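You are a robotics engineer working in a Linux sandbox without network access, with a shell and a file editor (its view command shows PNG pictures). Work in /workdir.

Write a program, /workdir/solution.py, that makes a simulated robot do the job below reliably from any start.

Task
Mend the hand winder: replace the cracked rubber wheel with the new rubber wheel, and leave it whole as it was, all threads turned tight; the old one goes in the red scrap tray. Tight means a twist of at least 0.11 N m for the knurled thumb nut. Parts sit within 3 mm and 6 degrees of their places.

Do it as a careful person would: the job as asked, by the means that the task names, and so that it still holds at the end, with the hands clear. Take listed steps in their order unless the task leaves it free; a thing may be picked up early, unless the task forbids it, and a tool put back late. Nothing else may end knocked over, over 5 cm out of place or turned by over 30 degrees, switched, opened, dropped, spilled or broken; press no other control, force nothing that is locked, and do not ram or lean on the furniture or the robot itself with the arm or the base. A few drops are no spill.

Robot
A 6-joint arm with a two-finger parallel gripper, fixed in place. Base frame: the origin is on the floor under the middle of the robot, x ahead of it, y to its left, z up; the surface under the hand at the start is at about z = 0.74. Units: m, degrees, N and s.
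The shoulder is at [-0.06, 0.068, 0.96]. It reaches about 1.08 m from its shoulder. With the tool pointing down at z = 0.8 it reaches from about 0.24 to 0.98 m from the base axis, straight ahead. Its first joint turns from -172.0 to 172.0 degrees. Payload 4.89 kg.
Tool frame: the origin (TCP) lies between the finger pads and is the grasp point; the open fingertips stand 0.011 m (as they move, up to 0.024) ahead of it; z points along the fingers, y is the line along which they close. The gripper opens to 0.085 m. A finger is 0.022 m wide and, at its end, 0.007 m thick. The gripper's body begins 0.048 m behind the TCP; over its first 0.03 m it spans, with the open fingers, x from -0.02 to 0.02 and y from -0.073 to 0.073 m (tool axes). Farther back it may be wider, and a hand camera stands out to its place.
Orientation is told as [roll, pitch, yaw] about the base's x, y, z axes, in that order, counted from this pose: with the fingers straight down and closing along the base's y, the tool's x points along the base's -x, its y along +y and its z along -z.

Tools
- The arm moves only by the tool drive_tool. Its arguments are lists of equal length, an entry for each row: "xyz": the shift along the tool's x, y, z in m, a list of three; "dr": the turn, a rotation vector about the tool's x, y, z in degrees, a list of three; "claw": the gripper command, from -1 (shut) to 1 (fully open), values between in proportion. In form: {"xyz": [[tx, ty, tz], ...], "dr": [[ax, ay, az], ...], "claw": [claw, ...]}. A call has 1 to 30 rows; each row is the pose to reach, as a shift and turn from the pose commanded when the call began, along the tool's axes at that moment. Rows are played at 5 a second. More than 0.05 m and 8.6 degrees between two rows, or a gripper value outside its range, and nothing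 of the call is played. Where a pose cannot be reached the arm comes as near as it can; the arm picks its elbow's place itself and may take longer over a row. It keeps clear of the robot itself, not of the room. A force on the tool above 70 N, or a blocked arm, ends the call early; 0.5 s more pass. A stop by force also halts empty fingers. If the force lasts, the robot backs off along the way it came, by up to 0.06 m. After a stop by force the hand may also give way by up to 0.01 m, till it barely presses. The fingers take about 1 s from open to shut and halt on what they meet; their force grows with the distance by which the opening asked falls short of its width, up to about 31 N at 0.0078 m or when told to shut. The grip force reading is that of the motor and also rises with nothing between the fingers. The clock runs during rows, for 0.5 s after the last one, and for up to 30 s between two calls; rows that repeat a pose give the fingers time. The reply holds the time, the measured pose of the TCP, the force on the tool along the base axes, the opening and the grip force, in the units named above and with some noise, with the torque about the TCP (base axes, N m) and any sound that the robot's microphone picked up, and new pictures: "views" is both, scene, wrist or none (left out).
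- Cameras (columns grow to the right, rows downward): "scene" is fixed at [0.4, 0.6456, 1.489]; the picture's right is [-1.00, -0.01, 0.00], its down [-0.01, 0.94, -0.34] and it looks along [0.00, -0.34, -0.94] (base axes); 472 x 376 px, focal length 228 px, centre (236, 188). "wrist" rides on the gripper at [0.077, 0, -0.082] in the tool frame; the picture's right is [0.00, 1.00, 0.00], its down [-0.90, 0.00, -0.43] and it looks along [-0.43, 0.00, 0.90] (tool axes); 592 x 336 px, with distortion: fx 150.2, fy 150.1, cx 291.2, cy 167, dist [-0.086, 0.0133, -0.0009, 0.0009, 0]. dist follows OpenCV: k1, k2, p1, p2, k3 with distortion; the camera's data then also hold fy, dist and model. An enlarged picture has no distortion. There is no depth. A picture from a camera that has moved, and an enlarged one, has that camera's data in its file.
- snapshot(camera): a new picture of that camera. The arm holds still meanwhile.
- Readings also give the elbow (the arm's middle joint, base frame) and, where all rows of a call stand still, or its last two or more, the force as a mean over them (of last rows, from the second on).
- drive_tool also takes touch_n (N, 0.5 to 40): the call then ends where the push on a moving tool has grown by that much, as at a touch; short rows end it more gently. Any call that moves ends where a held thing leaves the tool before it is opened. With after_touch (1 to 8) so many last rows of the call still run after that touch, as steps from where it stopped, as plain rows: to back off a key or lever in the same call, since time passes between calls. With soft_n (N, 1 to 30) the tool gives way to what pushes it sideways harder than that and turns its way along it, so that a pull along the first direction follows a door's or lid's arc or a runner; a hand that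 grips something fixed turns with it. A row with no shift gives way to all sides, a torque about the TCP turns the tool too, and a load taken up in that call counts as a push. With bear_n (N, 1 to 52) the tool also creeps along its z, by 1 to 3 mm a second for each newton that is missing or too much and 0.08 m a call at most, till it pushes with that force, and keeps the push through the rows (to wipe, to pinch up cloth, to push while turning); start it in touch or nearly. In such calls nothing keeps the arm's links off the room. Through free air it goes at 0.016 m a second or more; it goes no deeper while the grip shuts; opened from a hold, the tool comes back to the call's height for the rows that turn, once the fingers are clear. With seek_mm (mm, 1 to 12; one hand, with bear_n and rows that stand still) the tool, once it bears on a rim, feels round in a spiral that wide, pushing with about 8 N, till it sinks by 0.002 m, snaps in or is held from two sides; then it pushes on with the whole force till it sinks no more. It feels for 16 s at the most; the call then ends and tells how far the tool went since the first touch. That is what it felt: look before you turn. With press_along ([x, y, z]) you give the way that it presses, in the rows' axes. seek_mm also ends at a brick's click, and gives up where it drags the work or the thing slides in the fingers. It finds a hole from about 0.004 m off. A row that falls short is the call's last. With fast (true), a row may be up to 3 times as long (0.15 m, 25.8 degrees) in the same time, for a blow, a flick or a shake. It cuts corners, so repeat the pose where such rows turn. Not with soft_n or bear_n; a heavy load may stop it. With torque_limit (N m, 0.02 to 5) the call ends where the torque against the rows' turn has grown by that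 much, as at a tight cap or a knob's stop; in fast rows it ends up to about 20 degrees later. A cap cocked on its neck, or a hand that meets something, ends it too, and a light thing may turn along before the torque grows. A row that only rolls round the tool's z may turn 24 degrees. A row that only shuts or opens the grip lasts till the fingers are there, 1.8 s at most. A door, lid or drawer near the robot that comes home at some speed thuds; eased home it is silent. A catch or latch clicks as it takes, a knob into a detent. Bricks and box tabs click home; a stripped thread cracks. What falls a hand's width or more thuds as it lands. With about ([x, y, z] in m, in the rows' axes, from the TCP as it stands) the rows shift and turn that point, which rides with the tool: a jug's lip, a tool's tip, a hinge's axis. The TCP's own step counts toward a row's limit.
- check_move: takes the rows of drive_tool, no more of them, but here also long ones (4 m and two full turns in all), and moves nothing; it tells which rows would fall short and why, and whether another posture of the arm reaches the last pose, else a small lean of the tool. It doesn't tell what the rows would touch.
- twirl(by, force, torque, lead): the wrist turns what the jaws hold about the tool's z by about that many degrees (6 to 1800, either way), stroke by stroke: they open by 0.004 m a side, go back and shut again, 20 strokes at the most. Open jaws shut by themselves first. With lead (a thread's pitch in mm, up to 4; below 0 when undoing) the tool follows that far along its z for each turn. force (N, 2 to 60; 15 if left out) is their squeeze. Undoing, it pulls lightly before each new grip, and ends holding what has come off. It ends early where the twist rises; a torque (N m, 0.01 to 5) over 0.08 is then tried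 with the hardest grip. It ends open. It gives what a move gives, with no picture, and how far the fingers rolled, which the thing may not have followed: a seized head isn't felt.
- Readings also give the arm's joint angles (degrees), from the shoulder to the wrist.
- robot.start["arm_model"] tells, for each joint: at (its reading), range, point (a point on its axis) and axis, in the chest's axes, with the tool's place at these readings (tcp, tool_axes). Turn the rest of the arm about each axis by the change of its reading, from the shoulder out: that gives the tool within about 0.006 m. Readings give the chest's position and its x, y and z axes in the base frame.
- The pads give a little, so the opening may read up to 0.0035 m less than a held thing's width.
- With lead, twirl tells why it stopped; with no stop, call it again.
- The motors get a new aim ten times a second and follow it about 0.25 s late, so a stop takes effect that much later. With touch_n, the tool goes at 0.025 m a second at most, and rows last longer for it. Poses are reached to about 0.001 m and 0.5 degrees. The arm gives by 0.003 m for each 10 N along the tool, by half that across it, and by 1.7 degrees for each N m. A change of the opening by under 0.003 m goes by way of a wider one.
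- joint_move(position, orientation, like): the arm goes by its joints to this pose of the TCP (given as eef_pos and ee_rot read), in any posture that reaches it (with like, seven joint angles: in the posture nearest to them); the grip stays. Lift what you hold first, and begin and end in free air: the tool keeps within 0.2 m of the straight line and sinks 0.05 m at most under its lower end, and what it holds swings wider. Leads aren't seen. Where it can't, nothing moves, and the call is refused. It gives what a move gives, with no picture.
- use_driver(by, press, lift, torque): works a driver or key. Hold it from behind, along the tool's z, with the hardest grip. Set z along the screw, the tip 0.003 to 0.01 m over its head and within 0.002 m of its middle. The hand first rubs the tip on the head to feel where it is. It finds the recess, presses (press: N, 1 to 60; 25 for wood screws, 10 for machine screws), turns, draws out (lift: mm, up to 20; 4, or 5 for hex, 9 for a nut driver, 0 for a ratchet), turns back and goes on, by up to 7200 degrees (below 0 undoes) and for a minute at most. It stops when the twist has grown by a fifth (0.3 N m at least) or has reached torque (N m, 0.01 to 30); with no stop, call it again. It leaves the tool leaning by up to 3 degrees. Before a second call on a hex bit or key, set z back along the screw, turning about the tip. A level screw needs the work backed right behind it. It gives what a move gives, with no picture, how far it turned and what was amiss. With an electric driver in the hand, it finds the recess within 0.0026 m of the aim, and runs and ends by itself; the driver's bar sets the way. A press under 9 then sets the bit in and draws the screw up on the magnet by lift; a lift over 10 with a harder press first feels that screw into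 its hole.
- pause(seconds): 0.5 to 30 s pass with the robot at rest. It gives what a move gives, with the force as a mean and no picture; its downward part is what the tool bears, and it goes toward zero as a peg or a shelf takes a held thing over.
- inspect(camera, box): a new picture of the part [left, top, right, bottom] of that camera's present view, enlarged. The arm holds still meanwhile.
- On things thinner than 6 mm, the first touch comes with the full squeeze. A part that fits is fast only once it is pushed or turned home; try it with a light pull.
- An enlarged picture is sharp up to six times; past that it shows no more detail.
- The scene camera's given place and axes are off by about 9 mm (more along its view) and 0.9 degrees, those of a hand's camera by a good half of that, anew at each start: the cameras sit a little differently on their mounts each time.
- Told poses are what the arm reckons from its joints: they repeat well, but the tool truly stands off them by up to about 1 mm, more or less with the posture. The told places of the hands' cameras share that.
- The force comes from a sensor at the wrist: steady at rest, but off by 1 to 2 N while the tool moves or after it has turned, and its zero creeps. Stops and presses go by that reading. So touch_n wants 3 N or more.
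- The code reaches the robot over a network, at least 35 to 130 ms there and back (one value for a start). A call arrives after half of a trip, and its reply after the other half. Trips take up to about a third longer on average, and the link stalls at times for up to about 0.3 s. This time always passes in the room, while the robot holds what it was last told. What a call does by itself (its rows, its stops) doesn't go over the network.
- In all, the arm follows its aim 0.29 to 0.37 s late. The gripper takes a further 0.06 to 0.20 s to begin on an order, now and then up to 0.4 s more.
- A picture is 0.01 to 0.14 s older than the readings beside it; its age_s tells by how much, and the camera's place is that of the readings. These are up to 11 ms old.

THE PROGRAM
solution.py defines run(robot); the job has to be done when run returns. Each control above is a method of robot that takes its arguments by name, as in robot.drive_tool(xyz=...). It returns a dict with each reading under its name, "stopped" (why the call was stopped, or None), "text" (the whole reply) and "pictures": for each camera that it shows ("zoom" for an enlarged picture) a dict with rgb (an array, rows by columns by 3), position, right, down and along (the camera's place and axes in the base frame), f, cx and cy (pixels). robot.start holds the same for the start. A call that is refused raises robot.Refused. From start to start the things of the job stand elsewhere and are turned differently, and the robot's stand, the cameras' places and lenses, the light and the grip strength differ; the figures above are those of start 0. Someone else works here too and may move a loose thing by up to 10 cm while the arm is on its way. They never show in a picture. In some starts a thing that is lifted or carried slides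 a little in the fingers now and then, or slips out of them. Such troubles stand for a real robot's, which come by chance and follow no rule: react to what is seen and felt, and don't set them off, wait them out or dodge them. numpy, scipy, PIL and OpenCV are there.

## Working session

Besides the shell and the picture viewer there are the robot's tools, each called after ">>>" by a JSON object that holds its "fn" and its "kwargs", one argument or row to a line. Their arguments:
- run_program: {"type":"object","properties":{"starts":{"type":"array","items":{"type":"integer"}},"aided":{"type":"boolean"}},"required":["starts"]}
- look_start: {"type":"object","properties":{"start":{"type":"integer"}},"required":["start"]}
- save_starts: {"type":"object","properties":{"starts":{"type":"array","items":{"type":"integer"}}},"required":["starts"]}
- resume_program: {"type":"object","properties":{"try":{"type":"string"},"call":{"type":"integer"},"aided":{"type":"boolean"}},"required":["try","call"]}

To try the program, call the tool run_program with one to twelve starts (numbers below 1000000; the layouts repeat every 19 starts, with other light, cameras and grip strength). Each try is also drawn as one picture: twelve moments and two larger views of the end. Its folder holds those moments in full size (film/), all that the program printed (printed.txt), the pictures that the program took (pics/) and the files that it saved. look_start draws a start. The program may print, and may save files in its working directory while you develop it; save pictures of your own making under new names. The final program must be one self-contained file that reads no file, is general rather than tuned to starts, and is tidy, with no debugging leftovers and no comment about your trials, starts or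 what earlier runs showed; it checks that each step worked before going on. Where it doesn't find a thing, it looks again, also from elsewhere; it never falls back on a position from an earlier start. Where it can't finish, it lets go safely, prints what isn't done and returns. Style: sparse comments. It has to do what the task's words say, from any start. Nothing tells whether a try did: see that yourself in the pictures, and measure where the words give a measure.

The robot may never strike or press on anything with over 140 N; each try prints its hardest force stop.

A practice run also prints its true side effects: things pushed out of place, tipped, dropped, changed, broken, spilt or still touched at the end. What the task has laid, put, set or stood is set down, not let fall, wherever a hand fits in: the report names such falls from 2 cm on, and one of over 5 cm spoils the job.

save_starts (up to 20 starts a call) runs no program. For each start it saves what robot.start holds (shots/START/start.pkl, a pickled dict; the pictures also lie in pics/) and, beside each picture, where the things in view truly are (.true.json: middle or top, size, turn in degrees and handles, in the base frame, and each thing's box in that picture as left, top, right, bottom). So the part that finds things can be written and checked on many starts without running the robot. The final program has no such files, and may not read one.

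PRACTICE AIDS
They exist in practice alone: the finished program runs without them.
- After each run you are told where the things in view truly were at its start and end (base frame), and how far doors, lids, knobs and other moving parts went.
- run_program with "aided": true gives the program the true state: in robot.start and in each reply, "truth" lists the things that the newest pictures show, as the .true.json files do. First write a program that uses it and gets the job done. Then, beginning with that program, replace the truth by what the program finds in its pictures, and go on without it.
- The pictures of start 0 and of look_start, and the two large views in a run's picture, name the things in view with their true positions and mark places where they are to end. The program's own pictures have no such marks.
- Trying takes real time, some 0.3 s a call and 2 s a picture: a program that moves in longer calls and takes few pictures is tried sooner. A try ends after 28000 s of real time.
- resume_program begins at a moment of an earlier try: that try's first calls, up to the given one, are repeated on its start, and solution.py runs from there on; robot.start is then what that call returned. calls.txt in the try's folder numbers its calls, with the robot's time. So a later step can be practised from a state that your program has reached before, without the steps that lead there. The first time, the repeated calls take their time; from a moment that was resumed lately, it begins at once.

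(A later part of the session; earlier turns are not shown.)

View /workdir/runs/033_start5005/film.png

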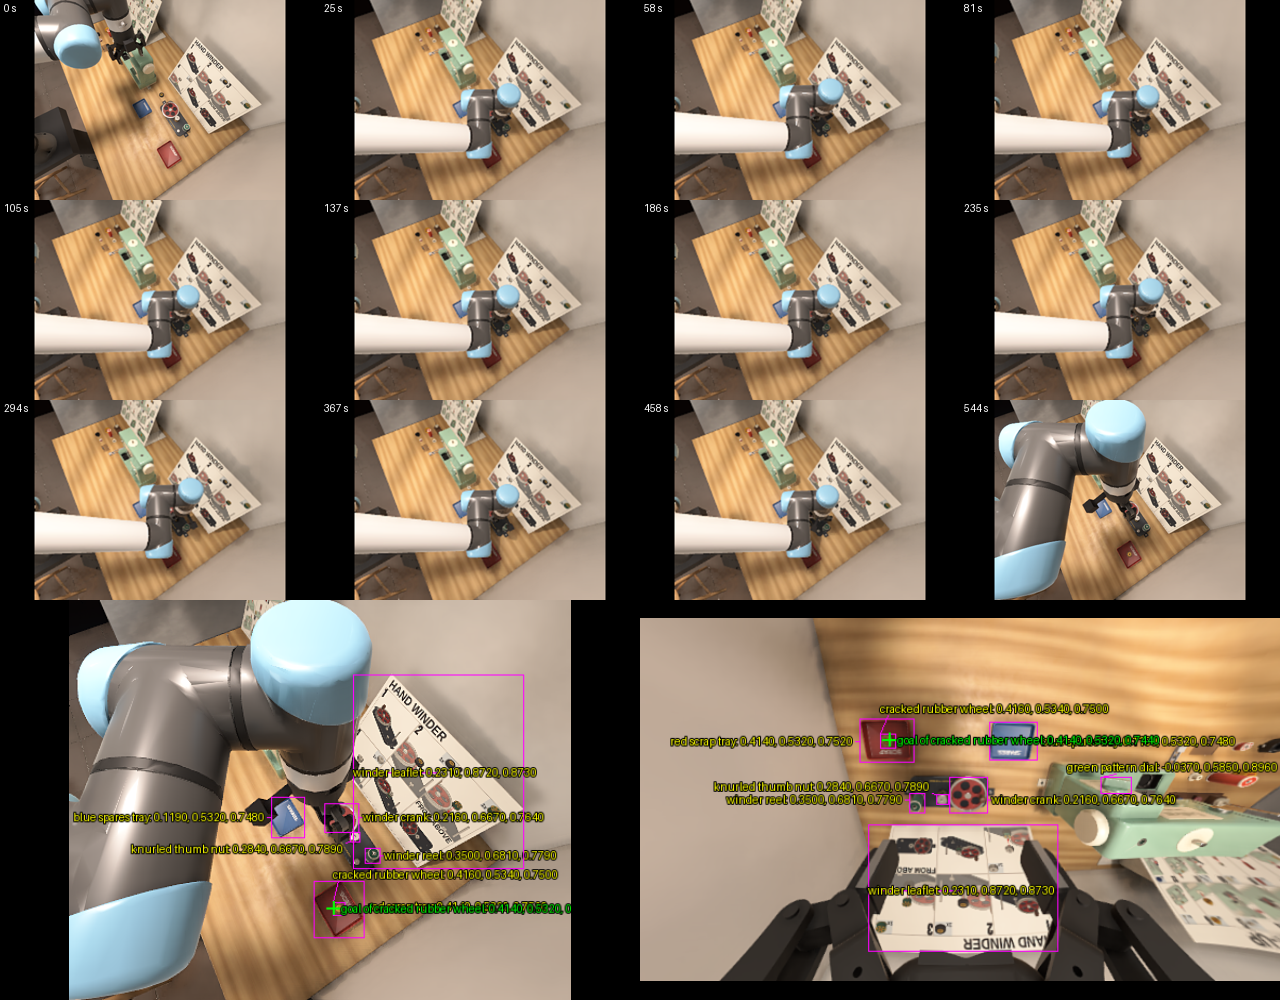

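>>> {"fn": "run_program", "kwargs": {
  "starts": [5022,5023,5024,5025,5026,5027,5028,5029,5030,5031,5032,5033]
}}

```text
start 5022: the program ran to its end; ended at 582 s after 295 calls; force stops 0; side effects: none; picture: runs/034_start5022/film.png
truly, at the start (base frame, m): new rubber wheel middle [0.28, 0.614, 0.748], turned -86.0 degrees; knurled thumb nut middle [0.434, 0.617, 0.788], turned 0.0 degrees; red scrap tray top [0.445, 0.491, 0.744], turned -122.0 degrees; green pattern dial middle [0.113, 0.535, 0.896], turned to -60.0 degrees (shut -60.0, open 60.0); blue spares tray middle [0.269, 0.482, 0.748], turned 0.0 degrees; winder crank middle [0.366, 0.617, 0.764], turned to 0.0 degrees (shut 0.0, open 360.0); red scrap tray middle [0.445, 0.491, 0.752], turned 58.0 degrees; winder reel middle [0.5, 0.631, 0.779], turned 180.0 degrees; winder leaflet middle [0.383, 0.793, 0.873], turned -4.0 degrees
truly, at the end (base frame, m): new rubber wheel middle [0.434, 0.617, 0.763], turned -95.0 degrees; knurled thumb nut middle [0.434, 0.617, 0.789], turned -97.0 degrees; cracked rubber wheel middle [0.448, 0.493, 0.75], turned -5.0 degrees; red scrap tray top [0.445, 0.491, 0.744], turned -122.0 degrees; green pattern dial middle [0.113, 0.535, 0.896], turned to -60.0 degrees (shut -60.0, open 60.0); winder crank middle [0.366, 0.617, 0.764], turned to -0.0 degrees (shut 0.0, open 360.0); winder reel middle [0.5, 0.631, 0.779], turned 180.0 degrees; red scrap tray middle [0.445, 0.491, 0.752], turned 58.0 degrees; blue spares tray middle [0.269, 0.482, 0.748], turned 0.0 degrees; winder leaflet middle [0.383, 0.793, 0.873], turned -4.0 degrees; cream lifter lever middle [-0.012, 0.576, 0.893], turned to 0.0 degrees (shut 0.0, open 55.0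)
truly, parts that move: green pattern dial turns from -60 (shut) to 60 (open) degrees: -60 at the start, -60 to -60 on the way, -60 at the end; winder crank turns from 0 (shut) to 360 (open) degrees: 0 at the start, 0 to 0 on the way, -0 at the end; cream lifter lever turns from 0 (shut) to 55 (open) degrees: 0 at the start, 0 to 0 on the way, 0 at the end
The winder is mended.

start 5023: the program ran to its end; ended at 590 s after 319 calls; force stops 0; side effects: none; picture: runs/034_start5023/film.png
truly, at the start (base frame, m): new rubber wheel middle [0.531, 0.499, 0.746], turned 31.0 degrees; red scrap tray top [0.664, 0.532, 0.744], turned 180.0 degrees; green pattern dial middle [0.213, 0.585, 0.896], turned to -60.0 degrees (shut -60.0, open 60.0); cream lifter lever middle [0.088, 0.626, 0.893], turned to 0.0 degrees (shut 0.0, open 55.0); spare machine foot holder middle [0.018, 0.653, 0.854], slid to 0.0 (shut 0.0, open 0.009); blue spares tray middle [0.369, 0.532, 0.748], turned 0.0 degrees; winder crank middle [0.466, 0.667, 0.764], turned to 0.0 degrees (shut 0.0, open 360.0)
truly, at the end (base frame, m): knurled thumb nut middle [0.534, 0.667, 0.788], turned -162.0 degrees; cracked rubber wheel middle [0.667, 0.534, 0.75], turned -79.0 degrees; red scrap tray top [0.664, 0.532, 0.744], turned 180.0 degrees; green pattern dial middle [0.213, 0.585, 0.896], turned to -60.0 degrees (shut -60.0, open 60.0); winder crank middle [0.466, 0.667, 0.764], turned to 0.0 degrees (shut 0.0, open 360.0); winder reel middle [0.6, 0.681, 0.779], turned -180.0 degrees; blue spares tray middle [0.369, 0.532, 0.748], turned 0.0 degrees; winder leaflet middle [0.562, 0.847, 0.873], turned 3.0 degrees; red scrap tray middle [0.664, 0.532, 0.752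], turned 0.0 degrees; cream lifter lever middle [0.088, 0.626, 0.893], turned to 0.0 degrees (shut 0.0, open 55.0)
truly, parts that move: green pattern dial turns from -60 (shut) to 60 (open) degrees: -60 at the start, -60 to -60 on the way, -60 at the end; cream lifter lever turns from 0 (shut) to 55 (open) degrees: 0 at the start, 0 to 0 on the way, 0 at the end; spare machine foot holder slides from 0 (shut) to 9 (open) mm: 0 at the start, 0 to 0 on the way, 0 at the end; winder crank turns from 0 (shut) to 360 (open) degrees: 0 at the start, 0 to 0 on the way, 0 at the end
Trying again: the thumb nut left the fingers.
Trying again: the fingers missed the new wheel.
The winder is mended.

start 5024: the program ran to its end; ended at 508 s after 284 calls; force stops 0; side effects: none; picture: runs/034_start5024/film.png
truly, at the start (base frame, m): new rubber wheel middle [0.103, 0.678, 0.746], turned 140.0 degrees; brass bobbin middle [0.284, 0.667, 0.775], turned 0.0 degrees; knurled thumb nut middle [0.284, 0.667, 0.788], turned 0.0 degrees; red scrap tray top [0.414, 0.532, 0.744], turned 180.0 degrees; green pattern dial middle [-0.037, 0.585, 0.896], turned to -60.0 degrees (shut -60.0, open 60.0); cream lifter lever middle [-0.162, 0.626, 0.893], turned to 0.0 degrees (shut 0.0, open 55.0); blue spares tray middle [0.119, 0.532, 0.748], turned 0.0 degrees; winder crank middle [0.216, 0.667, 0.764], turned to 0.0 degrees (shut 0.0, open 360.0); winder reel middle [0.35, 0.681, 0.779], turned 180.0 degrees; winder leaflet middle [0.231, 0.872, 0.873], turned 0.0 degrees
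truly, at the end (base frame, m): knurled thumb nut middle [0.284, 0.667, 0.789], turned 99.0 degrees; cracked rubber wheel middle [0.418, 0.534, 0.75], turned -64.0 degrees; red scrap tray top [0.414, 0.532, 0.744], turned 180.0 degrees; winder crank middle [0.216, 0.667, 0.764], turned to 0.0 degrees (shut 0.0, open 360.0); winder reel middle [0.35, 0.681, 0.779], turned 180.0 degrees; green pattern dial middle [-0.037, 0.585, 0.896], turned to -60.0 degrees (shut -60.0, open 60.0); blue spares tray middle [0.119, 0.532, 0.748], turned 0.0 degrees; red scrap tray middle [0.414, 0.532, 0.752], turned 0.0 degrees; winder leaflet middle [0.231, 0.872, 0.873], turned 0.0 degrees
truly, parts that move: green pattern dial turns from -60 (shut) to 60 (open) degrees: -60 at the start, -60 to -60 on the way, -60 at the end; cream lifter lever turns from 0 (shut) to 55 (open) degrees: 0 at the start, 0 to 0 on the way, 0 at the end; winder crank turns from 0 (shut) to 360 (open) degrees: 0 at the start, 0 to 0 on the way, 0 at the end
The winder is mended.

start 5025: the program ran to its end; ended at 507 s after 305 calls; force stops 0; side effects: none; picture: runs/034_start5025/film.png
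truly, at the start (base frame, m): new rubber wheel middle [0.496, 0.521, 0.746], turned 162.0 degrees; red scrap tray top [0.614, 0.582, 0.744], turned 180.0 degrees; cream lifter lever middle [0.038, 0.676, 0.893], turned to 0.0 degrees (shut 0.0, open 55.0); red trip lever middle [-0.056, 0.733, 0.872], slid to 0.0 (shut 0.0, open 0.036); green pattern dial middle [0.163, 0.635, 0.896], turned to -60.0 degrees (shut -60.0, open 60.0)
truly, at the end (base frame, m): knurled thumb nut middle [0.484, 0.717, 0.788], turned 96.0 degrees; cracked rubber wheel middle [0.617, 0.586, 0.75], turned -82.0 degrees; red scrap tray top [0.614, 0.582, 0.744], turned 180.0 degrees; winder crank middle [0.416, 0.717, 0.764], turned to 0.0 degrees (shut 0.0, open 360.0); green pattern dial middle [0.163, 0.635, 0.896], turned to -60.0 degrees (shut -60.0, open 60.0); winder reel middle [0.55, 0.731, 0.779], turned 180.0 degrees; winder leaflet middle [0.426, 0.883, 0.873], turned -5.0 degrees; blue spares tray middle [0.319, 0.582, 0.748], turned 0.0 degrees; red scrap tray middle [0.614, 0.582, 0.752], turned 0.0 degrees; cream lifter lever middle [0.038, 0.676, 0.893], turned to 0.0 degrees (shut 0.0, open 55.0)
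truly, parts that move: cream lifter lever turns from 0 (shut) to 55 (open) degrees: 0 at the start, 0 to 0 on the way, 0 at the end; red trip lever slides from 0 (shut) to 36 (open) mm: 0 at the start, 0 to 0 on the way, 0 at the end; green pattern dial turns from -60 (shut) to 60 (open) degrees: -60 at the start, -60 to -60 on the way, -60 at the end; spare machine foot holder slides from 0 (shut) to 9 (open) mm: 0 at the start, 0 to 0 on the way, 0 at the end; winder crank turns from 0 (shut) to 360 (open) degrees: 0 at the start, 0 to 0 on the way, 0 at the end
The winder is mended.

start 5026: the program ran to its end; ended at 574 s after 306 calls; force stops 0; side effects: none; picture: runs/034_start5026/film.png
truly, at the start (base frame, m): new rubber wheel middle [0.3, 0.563, 0.746], turned -149.0 degrees; brass bobbin middle [0.434, 0.617, 0.775], turned 0.0 degrees; knurled thumb nut middle [0.434, 0.617, 0.788], turned 0.0 degrees; cracked rubber wheel middle [0.434, 0.617, 0.763], turned 0.0 degrees; red scrap tray top [0.564, 0.482, 0.744], turned 180.0 degrees; red scrap tray middle [0.564, 0.482, 0.752], turned 0.0 degrees; blue spares tray middle [0.269, 0.482, 0.748], turned 0.0 degrees; winder reel middle [0.5, 0.631, 0.779], turned 180.0 degrees; winder crank middle [0.366, 0.617, 0.764], turned to 0.0 degrees (shut 0.0, open 360.0); green pattern dial middle [0.113, 0.535, 0.896], turned to -60.0 degrees (shut -60.0, open 60.0)
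truly, at the end (base frame, m): knurled thumb nut middle [0.434, 0.617, 0.789], turned -80.0 degrees; cracked rubber wheel middle [0.569, 0.485, 0.75], turned -81.0 degrees; red scrap tray top [0.564, 0.482, 0.744], turned 180.0 degrees; green pattern dial middle [0.113, 0.535, 0.896], turned to -60.0 degrees (shut -60.0, open 60.0); winder crank middle [0.366, 0.617, 0.764], turned to 0.0 degrees (shut 0.0, open 360.0); winder reel middle [0.5, 0.631, 0.779], turned 180.0 degrees; blue spares tray middle [0.269, 0.482, 0.748], turned 0.0 degrees; winder leaflet middle [0.444, 0.805, 0.873], turned -6.0 degrees; red scrap tray middle [0.564, 0.482, 0.752], turned 0.0 degrees; cream lifter lever middle [-0.012, 0.576, 0.893], turned to 0.0 degrees (shut 0.0, open 55.0)
truly, parts that move: winder crank turns from 0 (shut) to 360 (open) degrees: 0 at the start, 0 to 0 on the way, 0 at the end; green pattern dial turns from -60 (shut) to 60 (open) degrees: -60 at the start, -60 to -60 on the way, -60 at the end; cream lifter lever turns from 0 (shut) to 55 (open) degrees: 0 at the start, 0 to 0 on the way, 0 at the end
Trying again: the fingers missed the bobbin.
The winder is mended.

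start 5027: the program ran to its end; ended at 597 s after 349 calls; force stops 0; side effects: none; picture: runs/034_start5027/film.png
truly, at the start (base frame, m): new rubber wheel middle [0.435, 0.43, 0.746], turned -95.0 degrees; red scrap tray top [0.614, 0.482, 0.744], turned 180.0 degrees; green pattern dial middle [0.163, 0.535, 0.896], turned to -60.0 degrees (shut -60.0, open 60.0); cream lifter lever middle [0.038, 0.576, 0.893], turned to 0.0 degrees (shut 0.0, open 55.0); blue spares tray middle [0.319, 0.482, 0.748], turned 0.0 degrees; spare machine foot holder middle [-0.032, 0.603, 0.854], slid to 0.0 (shut 0.0, open 0.009); winder crank middle [0.416, 0.617, 0.764], turned to 0.0 degrees (shut 0.0, open 360.0)
truly, at the end (base frame, m): knurled thumb nut middle [0.484, 0.617, 0.789], turned 101.0 degrees; cracked rubber wheel middle [0.617, 0.485, 0.75], turned -80.0 degrees; red scrap tray top [0.614, 0.482, 0.744], turned -180.0 degrees; green pattern dial middle [0.163, 0.535, 0.896], turned to -60.0 degrees (shut -60.0, open 60.0); winder crank middle [0.416, 0.617, 0.764], turned to 0.0 degrees (shut 0.0, open 360.0); winder reel middle [0.55, 0.631, 0.779], turned -180.0 degrees; winder leaflet middle [0.482, 0.779, 0.873], turned 0.0 degrees; blue spares tray middle [0.319, 0.482, 0.748], turned 0.0 degrees; red scrap tray middle [0.614, 0.482, 0.752], turned 0.0 degrees; cream lifter lever middle [0.038, 0.576, 0.893], turned to 0.0 degrees (shut 0.0, open 55.0)
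truly, parts that move: green pattern dial turns from -60 (shut) to 60 (open) degrees: -60 at the start, -60 to -60 on the way, -60 at the end; cream lifter lever turns from 0 (shut) to 55 (open) degrees: 0 at the start, 0 to 0 on the way, 0 at the end; spare machine foot holder slides from 0 (shut) to 9 (open) mm: 0 at the start, 0 to 0 on the way, 0 at the end; winder crank turns from 0 (shut) to 360 (open) degrees: 0 at the start, 0 to 0 on the way, 0 at the end
The winder is mended.

start 5028: the program ran to its end; ended at 676 s after 405 calls; force stops 0; side effects: none; picture: runs/034_start5028/film.png
truly, at the start (base frame, m): new rubber wheel middle [0.629, 0.114, 0.746], turned 91.0 degrees; knurled thumb nut middle [0.767, -0.184, 0.788], turned -90.0 degrees; red scrap tray top [0.654, -0.198, 0.744], turned -170.0 degrees; green pattern dial middle [0.685, 0.137, 0.896], turned to -60.0 degrees (shut -60.0, open 60.0); blue spares tray middle [0.632, -0.019, 0.748], turned -90.0 degrees; cream lifter lever middle [0.726, 0.262, 0.893], turned to 0.0 degrees (shut 0.0, open 55.0); winder crank middle [0.767, -0.116, 0.764], turned to 0.0 degrees (shut 0.0, open 360.0); red scrap tray middle [0.654, -0.198, 0.752], turned 10.0 degrees
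truly, at the end (base frame, m): new rubber wheel middle [0.767, -0.184, 0.763], turned 139.0 degrees; brass bobbin middle [0.767, -0.184, 0.775], turned -90.0 degrees; knurled thumb nut middle [0.767, -0.184, 0.789], turned 19.0 degrees; cracked rubber wheel middle [0.658, -0.199, 0.75], turned -90.0 degrees; red scrap tray top [0.654, -0.198, 0.744], turned -170.0 degrees; winder crank middle [0.767, -0.116, 0.764], turned to 0.0 degrees (shut 0.0, open 360.0); winder reel middle [0.781, -0.25, 0.779], turned 90.0 degrees; red scrap tray middle [0.654, -0.198, 0.752], turned 10.0 degrees; green pattern dial middle [0.685, 0.137, 0.896], turned to -60.0 degrees (shut -60.0, open 60.0); blue spares tray middle [0.632, -0.019, 0.748], turned -90.0 degrees; winder leaflet middle [0.946, -0.164, 0.873], turned -87.0 degrees
truly, parts that move: green pattern dial turns from -60 (shut) to 60 (open) degrees: -60 at the start, -60 to -60 on the way, -60 at the end; cream lifter lever turns from 0 (shut) to 55 (open) degrees: 0 at the start, 0 to 0 on the way, 0 at the end; winder crank turns from 0 (shut) to 360 (open) degrees: 0 at the start, 0 to 0 on the way, 0 at the end; spare machine foot holder slides from 0 (shut) to 9 (open) mm: 0 at the start, 0 to 0 on the way, 0 at the end; red trip lever slides from 0 (shut) to 36 (open) mm: 0 at the start, 0 to 0 on the way, 0 at the end
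The winder is mended.

start 5029: the program ran to its end; ended at 525 s after 294 calls; force stops 0; side effects: none; picture: runs/034_start5029/film.png
truly, at the start (base frame, m): new rubber wheel middle [0.404, 0.392, 0.746], turned -110.0 degrees; red scrap tray top [0.714, 0.532, 0.744], turned 180.0 degrees; green pattern dial middle [0.263, 0.585, 0.896], turned to -60.0 degrees (shut -60.0, open 60.0); cream lifter lever middle [0.138, 0.626, 0.893], turned to 0.0 degrees (shut 0.0, open 55.0); blue spares tray middle [0.419, 0.532, 0.748], turned 0.0 degrees; spare machine foot holder middle [0.068, 0.653, 0.854], slid to 0.0 (shut 0.0, open 0.009)
truly, at the end (base frame, m): knurled thumb nut middle [0.584, 0.667, 0.789], turned 95.0 degrees; cracked rubber wheel middle [0.716, 0.534, 0.75], turned -80.0 degrees; red scrap tray top [0.714, 0.532, 0.744], turned 180.0 degrees; green pattern dial middle [0.263, 0.585, 0.896], turned to -60.0 degrees (shut -60.0, open 60.0); winder crank middle [0.516, 0.667, 0.764], turned to 0.0 degrees (shut 0.0, open 360.0); winder reel middle [0.65, 0.681, 0.779], turned 180.0 degrees; blue spares tray middle [0.419, 0.532, 0.748], turned 0.0 degrees; winder leaflet middle [0.538, 0.859, 0.873], turned -1.0 degrees; red scrap tray middle [0.714, 0.532, 0.752], turned 0.0 degrees; cream lifter lever middle [0.138, 0.626, 0.893], turned to 0.0 degrees (shut 0.0, open 55.0)
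truly, parts that move: green pattern dial turns from -60 (shut) to 60 (open) degrees: -60 at the start, -60 to -60 on the way, -60 at the end; cream lifter lever turns from 0 (shut) to 55 (open) degrees: 0 at the start, 0 to 0 on the way, 0 at the end; spare machine foot holder slides from 0 (shut) to 9 (open) mm: 0 at the start, 0 to 0 on the way, 0 at the end; winder crank turns from 0 (shut) to 360 (open) degrees: 0 at the start, 0 to 0 on the way, 0 at the end
The winder is mended.

start 5030: the program ran to its end; ended at 536 s after 292 calls; force stops 0; side effects: none; picture: runs/034_start5030/film.png
truly, at the start (base frame, m): new rubber wheel middle [0.439, 0.551, 0.746], turned -161.0 degrees; brass bobbin middle [0.484, 0.717, 0.775], turned 0.0 degrees; knurled thumb nut middle [0.484, 0.717, 0.788], turned 0.0 degrees; cracked rubber wheel middle [0.484, 0.717, 0.763], turned 0.0 degrees; red scrap tray top [0.614, 0.582, 0.744], turned 180.0 degrees; blue spares tray middle [0.319, 0.582, 0.748], turned 0.0 degrees; red scrap tray middle [0.614, 0.582, 0.752], turned 0.0 degrees; green pattern dial middle [0.163, 0.635, 0.896], turned to -60.0 degrees (shut -60.0, open 60.0); winder crank middle [0.416, 0.717, 0.764], turned to 0.0 degrees (shut 0.0, open 360.0); winder reel middle [0.55, 0.731, 0.779], turned 180.0 degrees
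truly, at the end (base frame, m): knurled thumb nut middle [0.484, 0.717, 0.788], turned 93.0 degrees; cracked rubber wheel middle [0.618, 0.586, 0.75], turned -81.0 degrees; red scrap tray top [0.614, 0.582, 0.744], turned 180.0 degrees; green pattern dial middle [0.163, 0.635, 0.896], turned to -60.0 degrees (shut -60.0, open 60.0); winder crank middle [0.416, 0.717, 0.764], turned to 0.0 degrees (shut 0.0, open 360.0); winder reel middle [0.55, 0.731, 0.779], turned 180.0 degrees; blue spares tray middle [0.319, 0.582, 0.748], turned 0.0 degrees; winder leaflet middle [0.468, 0.895, 0.873], turned -8.0 degrees; red scrap tray middle [0.614, 0.582, 0.752], turned 0.0 degrees; cream lifter lever middle [0.038, 0.676, 0.893], turned to 0.0 degrees (shut 0.0, open 55.0)
truly, parts that move: green pattern dial turns from -60 (shut) to 60 (open) degrees: -60 at the start, -60 to -60 on the way, -60 at the end; winder crank turns from 0 (shut) to 360 (open) degrees: 0 at the start, 0 to 0 on the way, 0 at the end; cream lifter lever turns from 0 (shut) to 55 (open) degrees: 0 at the start, 0 to 0 on the way, 0 at the end
The winder is mended.

start 5031: the program ran to its end; ended at 649 s after 372 calls; force stops 0; side effects: none; picture: runs/034_start5031/film.png
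truly, at the start (base frame, m): new rubber wheel middle [0.533, 0.639, 0.746], turned 126.0 degrees; brass bobbin middle [0.534, 0.717, 0.775], turned 0.0 degrees; knurled thumb nut middle [0.534, 0.717, 0.788], turned 0.0 degrees; red scrap tray top [0.664, 0.582, 0.744], turned 180.0 degrees; green pattern dial middle [0.213, 0.635, 0.896], turned to -60.0 degrees (shut -60.0, open 60.0); blue spares tray middle [0.369, 0.582, 0.748], turned 0.0 degrees; cream lifter lever middle [0.088, 0.676, 0.893], turned to 0.0 degrees (shut 0.0, open 55.0)
truly, at the end (base frame, m): knurled thumb nut middle [0.534, 0.717, 0.788], turned 164.0 degrees; cracked rubber wheel middle [0.667, 0.582, 0.75], turned -77.0 degrees; red scrap tray top [0.664, 0.582, 0.744], turned 180.0 degrees; green pattern dial middle [0.213, 0.635, 0.896], turned to -60.0 degrees (shut -60.0, open 60.0); winder crank middle [0.466, 0.717, 0.764], turned to 0.2 degrees (shut 0.0, open 360.0); winder reel middle [0.6, 0.731, 0.779], turned 180.0 degrees; winder leaflet middle [0.488, 0.885, 0.873], turned -2.0 degrees; blue spares tray middle [0.369, 0.582, 0.748], turned 0.0 degrees; red scrap tray middle [0.664, 0.582, 0.752], turned 0.0 degrees; cream lifter lever middle [0.088, 0.676, 0.893], turned to 0.0 degrees (shut 0.0, open 55.0)
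truly, parts that move: green pattern dial turns from -60 (shut) to 60 (open) degrees: -60 at the start, -60 to -60 on the way, -60 at the end; cream lifter lever turns from 0 (shut) to 55 (open) degrees: 0 at the start, 0 to 0 on the way, 0 at the end; winder crank turns from 0 (shut) to 360 (open) degrees: 0 at the start, 0 to 0.2 on the way, 0.2 at the end
Trying again: the thumb nut left the fingers.
The winder is mended.

start 5032: the program ran to its end; ended at 558 s after 330 calls; force stops 0; side effects: none; picture: runs/034_start5032/film.png
truly, at the start (base frame, m): new rubber wheel middle [0.458, 0.503, 0.746], turned 115.0 degrees; knurled thumb nut middle [0.434, 0.667, 0.788], turned 0.0 degrees; red scrap tray top [0.564, 0.532, 0.744], turned 180.0 degrees; green pattern dial middle [0.113, 0.585, 0.896], turned to -60.0 degrees (shut -60.0, open 60.0); cream lifter lever middle [-0.012, 0.626, 0.893], turned to 0.0 degrees (shut 0.0, open 55.0); spare machine foot holder middle [-0.082, 0.653, 0.854], slid to 0.0 (shut 0.0, open 0.009); blue spares tray middle [0.269, 0.532, 0.748], turned 0.0 degrees; winder crank middle [0.366, 0.667, 0.764], turned to 0.0 degrees (shut 0.0, open 360.0)
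truly, at the end (base frame, m): knurled thumb nut middle [0.434, 0.667, 0.789], turned 98.0 degrees; cracked rubber wheel middle [0.566, 0.534, 0.75], turned -81.0 degrees; red scrap tray top [0.564, 0.532, 0.744], turned -180.0 degrees; winder crank middle [0.366, 0.667, 0.764], turned to 0.0 degrees (shut 0.0, open 360.0); green pattern dial middle [0.113, 0.585, 0.896], turned to -60.0 degrees (shut -60.0, open 60.0); winder reel middle [0.5, 0.681, 0.779], turned -180.0 degrees; blue spares tray middle [0.269, 0.532, 0.748], turned 0.0 degrees; winder leaflet middle [0.405, 0.863, 0.873], turned 0.0 degrees; red scrap tray middle [0.564, 0.532, 0.752], turned 0.0 degrees; cream lifter lever middle [-0.012, 0.626, 0.893], turned to 0.0 degrees (shut 0.0, open 55.0)
truly, parts that move: green pattern dial turns from -60 (shut) to 60 (open) degrees: -60 at the start, -60 to -60 on the way, -60 at the end; cream lifter lever turns from 0 (shut) to 55 (open) degrees: 0 at the start, 0 to 0 on the way, 0 at the end; spare machine foot holder slides from 0 (shut) to 9 (open) mm: 0 at the start, 0 to 0 on the way, 0 at the end; winder crank turns from 0 (shut) to 360 (open) degrees: 0 at the start, 0 to 0 on the way, 0 at the end
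The winder is mended.

start 5033: the program ran to its end; ended at 549 s after 301 calls; force stops 0; side effects: none; picture: runs/034_start5033/film.png
truly, at the start (base frame, m): new rubber wheel middle [0.31, 0.678, 0.746], turned 86.0 degrees; brass bobbin middle [0.334, 0.617, 0.775], turned 0.0 degrees; knurled thumb nut middle [0.334, 0.617, 0.788], turned 0.0 degrees; cracked rubber wheel middle [0.334, 0.617, 0.763], turned 0.0 degrees; red scrap tray top [0.464, 0.482, 0.744], turned 180.0 degrees
truly, at the end (base frame, m): knurled thumb nut middle [0.334, 0.617, 0.789], turned -81.0 degrees; cracked rubber wheel middle [0.467, 0.482, 0.75], turned -78.0 degrees; red scrap tray top [0.464, 0.482, 0.744], turned 180.0 degrees; winder crank middle [0.266, 0.617, 0.764], turned to 0.0 degrees (shut 0.0, open 360.0); green pattern dial middle [0.013, 0.535, 0.896], turned to -60.0 degrees (shut -60.0, open 60.0); winder reel middle [0.4, 0.631, 0.779], turned 180.0 degrees; blue spares tray middle [0.169, 0.482, 0.748], turned 0.0 degrees; red scrap tray middle [0.464, 0.482, 0.752], turned 0.0 degrees; winder leaflet middle [0.338, 0.824, 0.873], turned 1.0 degrees; cream lifter lever middle [-0.112, 0.576, 0.893], turned to 0.0 degrees (shut 0.0, open 55.0)
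truly, parts that move: winder crank turns from 0 (shut) to 360 (open) degrees: 0 at the start, 0 to 0 on the way, 0 at the end; green pattern dial turns from -60 (shut) to 60 (open) degrees: -60 at the start, -60 to -60 on the way, -60 at the end; cream lifter lever turns from 0 (shut) to 55 (open) degrees: 0 at the start, 0 to 0 on the way, 0 at the end
The winder is mended.
```

```bash
cd /workdir; python3 dev/sm.py 034; grep -h 'offset_in_hand(.*->\|^= snug\|set_right\|> set_aside' runs/034_start5028/log.txt | cut -c1-120; for s in 033_start5018 034_start5023 034_start5031; do echo $s; grep -h 'left the fingers\|set_right\|^= find_face(thumb\|^= find_patch\|^= offset_in_hand(thumb' runs/$s/log.txt | cut -c1-130; done
```

```text
5022 L6 search 2 0 twist ['0.1825'] top ['0.05627'] minscore [0.72, 0.88, 0.61, 0.75] tilt {} []
5023 L7 search 4 0 twist ['0.2025'] top ['0.05577'] minscore [0.74, 0.87, 0.68, 0.79] tilt {} []
5024 L8 search 2 0 twist ['0.1975'] top ['0.05656'] minscore [0.74, 0.86, 0.58, 0.77] tilt {} []
5025 L9 search 2 0 twist ['0.2025'] top ['0.05701'] minscore [0.74, 0.87, 0.62, 0.77] tilt {} []
5026 L10 search 3 0 twist ['0.205'] top ['0.05619'] minscore [0.73, 0.89, 0.57, 0.75] tilt {} []
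5027 L11 search 2 0 twist ['0.0175', '0.02', '0.015', '0.185'] top ['0.05617'] minscore [0.68, 0.87, 0.61, 0.76] tilt {} []
5028 L12 search 2 0 twist ['0.01', '0.025', '0.02', '0.1875'] top ['0.05614'] minscore [0.74, 0.88, 0.69, 0.8] tilt {} []
5029 L13 search 2 0 twist ['0.2025'] top ['0.0561'] minscore [0.71, 0.89, 0.62, 0.77] tilt {} []
5030 L14 search 2 0 twist ['0.2125'] top ['0.05631'] minscore [0.66, 0.86, 0.5, 0.63] tilt {} []
5031 L15 search 4 0 twist ['0.2725'] top ['0.05559'] minscore [0.73, 0.88, 0.59, 0.76] tilt {} []
5032 L16 search 2 0 twist ['0.0175', '0.0125', '0.17'] top ['0.05659'] minscore [0.7, 0.88, 0.6, 0.78] tilt {} []
5033 L17 search 2 0 twist ['0.19'] top ['0.05672'] minscore [0.74, 0.87, 0.72, 0.73] tilt {} []
> set_aside(thumb nut)
> set_aside(bobbin)
> set_aside(new wheel, -14)
= offset_in_hand(new wheel) -> ([0.0, 0.0002, -0.0], True)
= offset_in_hand(bobbin) -> ([-0.0, 0.0003, -0.0], True)
= offset_in_hand(thumb nut) -> ([-0.0001, 0.001, -0.0], True)
= snug() -> 0.025
= snug() -> 0.02
= snug() -> 0.01
= snug() -> 0.025
= snug() -> 0.02
= snug() -> 0.1875
033_start5018
! hover([0.5337, 0.6171, 0.7401], 177.7) Retry('the thumb nut left the fingers')
! thread_on(thumb nut) Retry('the thumb nut left the fingers')
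! screw_on(thumb nut) Retry('the thumb nut left the fingers')
= find_face(thumb nut, [0.5339, 0.6169, 0.8321], 0.3) -> False
= find_patch(thumb nut, [0.5339, 0.6169, 0.8321], 0.4, 0.5) -> True
= find_face(thumb nut, [0.536, 0.5425, 0.7551], 0.3) -> False
= find_patch(thumb nut, [0.536, 0.5425, 0.7551], 0.4, 0.5) -> True
> set_right(thumb nut)
= offset_in_hand(thumb nut) -> ([-0.0007, 0.0002, -0.0], True)
034_start5023
! hover([0.5337, 0.5711, 0.9069], 177.2) Retry('the thumb nut left the fingers')
! approach([0.5337, 0.5711, 0.7549], (177.2, 0, 0.04)) Retry('the thumb nut left the fingers')
! set_aside(thumb nut) Retry('the thumb nut left the fingers')
! park(thumb nut) Retry('the thumb nut left the fingers')
= find_face(thumb nut, [0.5334, 0.571, 0.7946], 0.3) -> True
= offset_in_hand(thumb nut) -> ([0.0002, 0.0001, -0.0], True)
034_start5031
! hover([0.5341, 0.7168, 0.74], 176.8) Retry('the thumb nut left the fingers')
! thread_on(thumb nut) Retry('the thumb nut left the fingers')
! screw_on(thumb nut) Retry('the thumb nut left the fingers')
= find_face(thumb nut, [0.5118, 0.6799, 0.827], 0.3) -> False
= find_patch(thumb nut, [0.5118, 0.6799, 0.827], 0.4, 0.5) -> True
= find_face(thumb nut, [0.5165, 0.6093, 0.755], 0.3) -> True
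> set_right(thumb nut)
= offset_in_hand(thumb nut) -> ([0.0003, -0.0001, -0.0], True)
```

```bash
cd /workdir; cat dev/sm.py | head -30; grep -h '^= detect\|^> top_on\|^> look_at\|^> offset\|^> find_face\|^= fit_tray' runs/034_start5030/log.txt | sed -E 's/\[[^]]*\]//g' | cut -c1-90 | awk '/^>/{c=$2; next} {print substr(c,1,12), $0}' | grep -v 'thumb nut' | head -50
```

```text
import sys,re,glob,numpy as np
for d in sorted(glob.glob(f'/workdir/runs/{sys.argv[1]}_start*'),key=lambda d:int(d.split('start')[1])):
    L=open(d+'/log.txt').read().split('\n'); s=int(d.split('start')[1])
    tw=[l.split('-> ')[1] for l in L if l.startswith('= snug')]
    ns=sum(l.startswith('> search') for l in L); nt=sum(l.startswith('> find_scrap') for l in L)
    pos=None;w=0;last={};ev=[];rel={};n=0;tilt={}
    for l in L:
        m=re.match(r'\s+#(\d+) t\d+ n\d+ (\[.*?\]) (\[.*?\]) F (\[.*?\]) Tz \S+ w (\S+)',l)
        if m: n=int(m[1]);pos=np.array(eval(m[2]));w=float(m[5])
        m=re.match(r'\s+truth (.*?) (\[.*\]) tilt (\S+)',l)
        if m and pos is not None and 'trip' not in m[1]:
            k=m[1][:4];p=np.array(eval(m[2])); inh=np.linalg.norm(p-pos+[0,0,.019])<.012 and w<.032
            if m[3]!='None' and float(m[3])>3: tilt[k]=max(tilt.get(k,0),float(m[3]))
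            if inh:
                r=p-pos
                if k in rel and n-rel[k][1]<4 and np.linalg.norm(r-rel[k][0])>.0025: ev.append(f'slide {k}#{n}{np.round((r-rel[k][0])*1e3).tolist()}')
                rel[k]=r,n
            elif k in last and np.linalg.norm((p-last[k])[:2])>.005 and np.linalg.norm((p-pos)[:2])>.006: ev.append(f'moved {k}#{n}{np.round((p-last[k])*1e3).tolist()}')
            last[k]=p
    sc={}
    for a,b in zip(L,L[1:]):
        m=re.match(r'= detect\(view\d+, (\w+).*-> \(([-\d.e]+)',a)
        if m and (b.startswith('= look_at') and 'False' not in b or b.startswith('= top_on')): sc[m[1][:3]]=min(sc.get(m[1][:3],1),round(float(m[2]),2))
    tops=[l.split('-> ')[1] for l in L if l.startswith('= top_on_spindle(thumb')]
    print(s,f'L{s%19}','search',ns,nt,'twist',tw[-4:],'top',tops[-1:],'minscore',list(sc.values()),'tilt',tilt,ev)
 = fit_tray(view10, SCRAP, ) -> (0.9795, , 0)
 = fit_tray(view10, SPARES, ) -> (0.9512, , 0)
 = fit_tray(view13, SCRAP, ) -> (0.9731, , 0)
 = fit_tray(view13, SPARES, ) -> (0.9776, , 0)
find_face(ne = fit_tray(view36, SCRAP, ) -> (0.9746, , 0)
find_face(ne = fit_tray(view36, SPARES, ) -> (0.9638, , 0)
find_face(ne = detect(view37, new wheel, , 0.125, 0.0006) -> (0.9385, )
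top_on_spind = detect(view117, bobbin, , 0.022, 0.00025) -> (0.8591, )
look_at(bobb = detect(view129, bobbin, , 0.045, 0.0004) -> (0.9091, )
top_on_spind = detect(view133, cracked wheel, , 0.022, 0.00025) -> (0.499, )
top_on_spind = fit_tray(view142, SCRAP, ) -> (0.6602, , 0)
look_at(crac = detect(view147, cracked wheel, , 0.045, 0.0004) -> (0.8358, )
look_at(crac = fit_tray(view148, SCRAP, ) -> (0.8577, , 0)
look_at(new = detect(view151, new wheel, , 0.045, 0.0004) -> (0.972, )
offset_in_ha = detect(view158, new wheel, , 0.026) -> (0.9328, )
offset_in_ha = detect(view158, new wheel, , 0.026) -> (0.7799, )
offset_in_ha = detect(view158, new wheel, , 0.026) -> (0.6954, )
top_on_spind = detect(view163, new wheel, , 0.022, 0.00025) -> (0.6315, )
look_at(bobb = detect(view167, bobbin, , 0.045, 0.0004) -> (0.9097, )
offset_in_ha = detect(view174, bobbin, , 0.026) -> (0.8379, )
offset_in_ha = detect(view174, bobbin, , 0.026) -> (0.7374, )
offset_in_ha = detect(view174, bobbin, , 0.026) -> (0.6277, )
top_on_spind = detect(view180, bobbin, , 0.022, 0.00025) -> (0.8717, )
find_face(cr = fit_tray(view289, SCRAP, ) -> (0.8708, , 0)
find_face(cr = fit_tray(view289, SPARES, ) -> (0.9675, , 0)
find_face(cr = detect(view290, cracked wheel, , 0.125, 0.0006) -> (0.672, )
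find_face(cr = fit_tray(view291, SCRAP, ) -> (0.8701, , 0)
```

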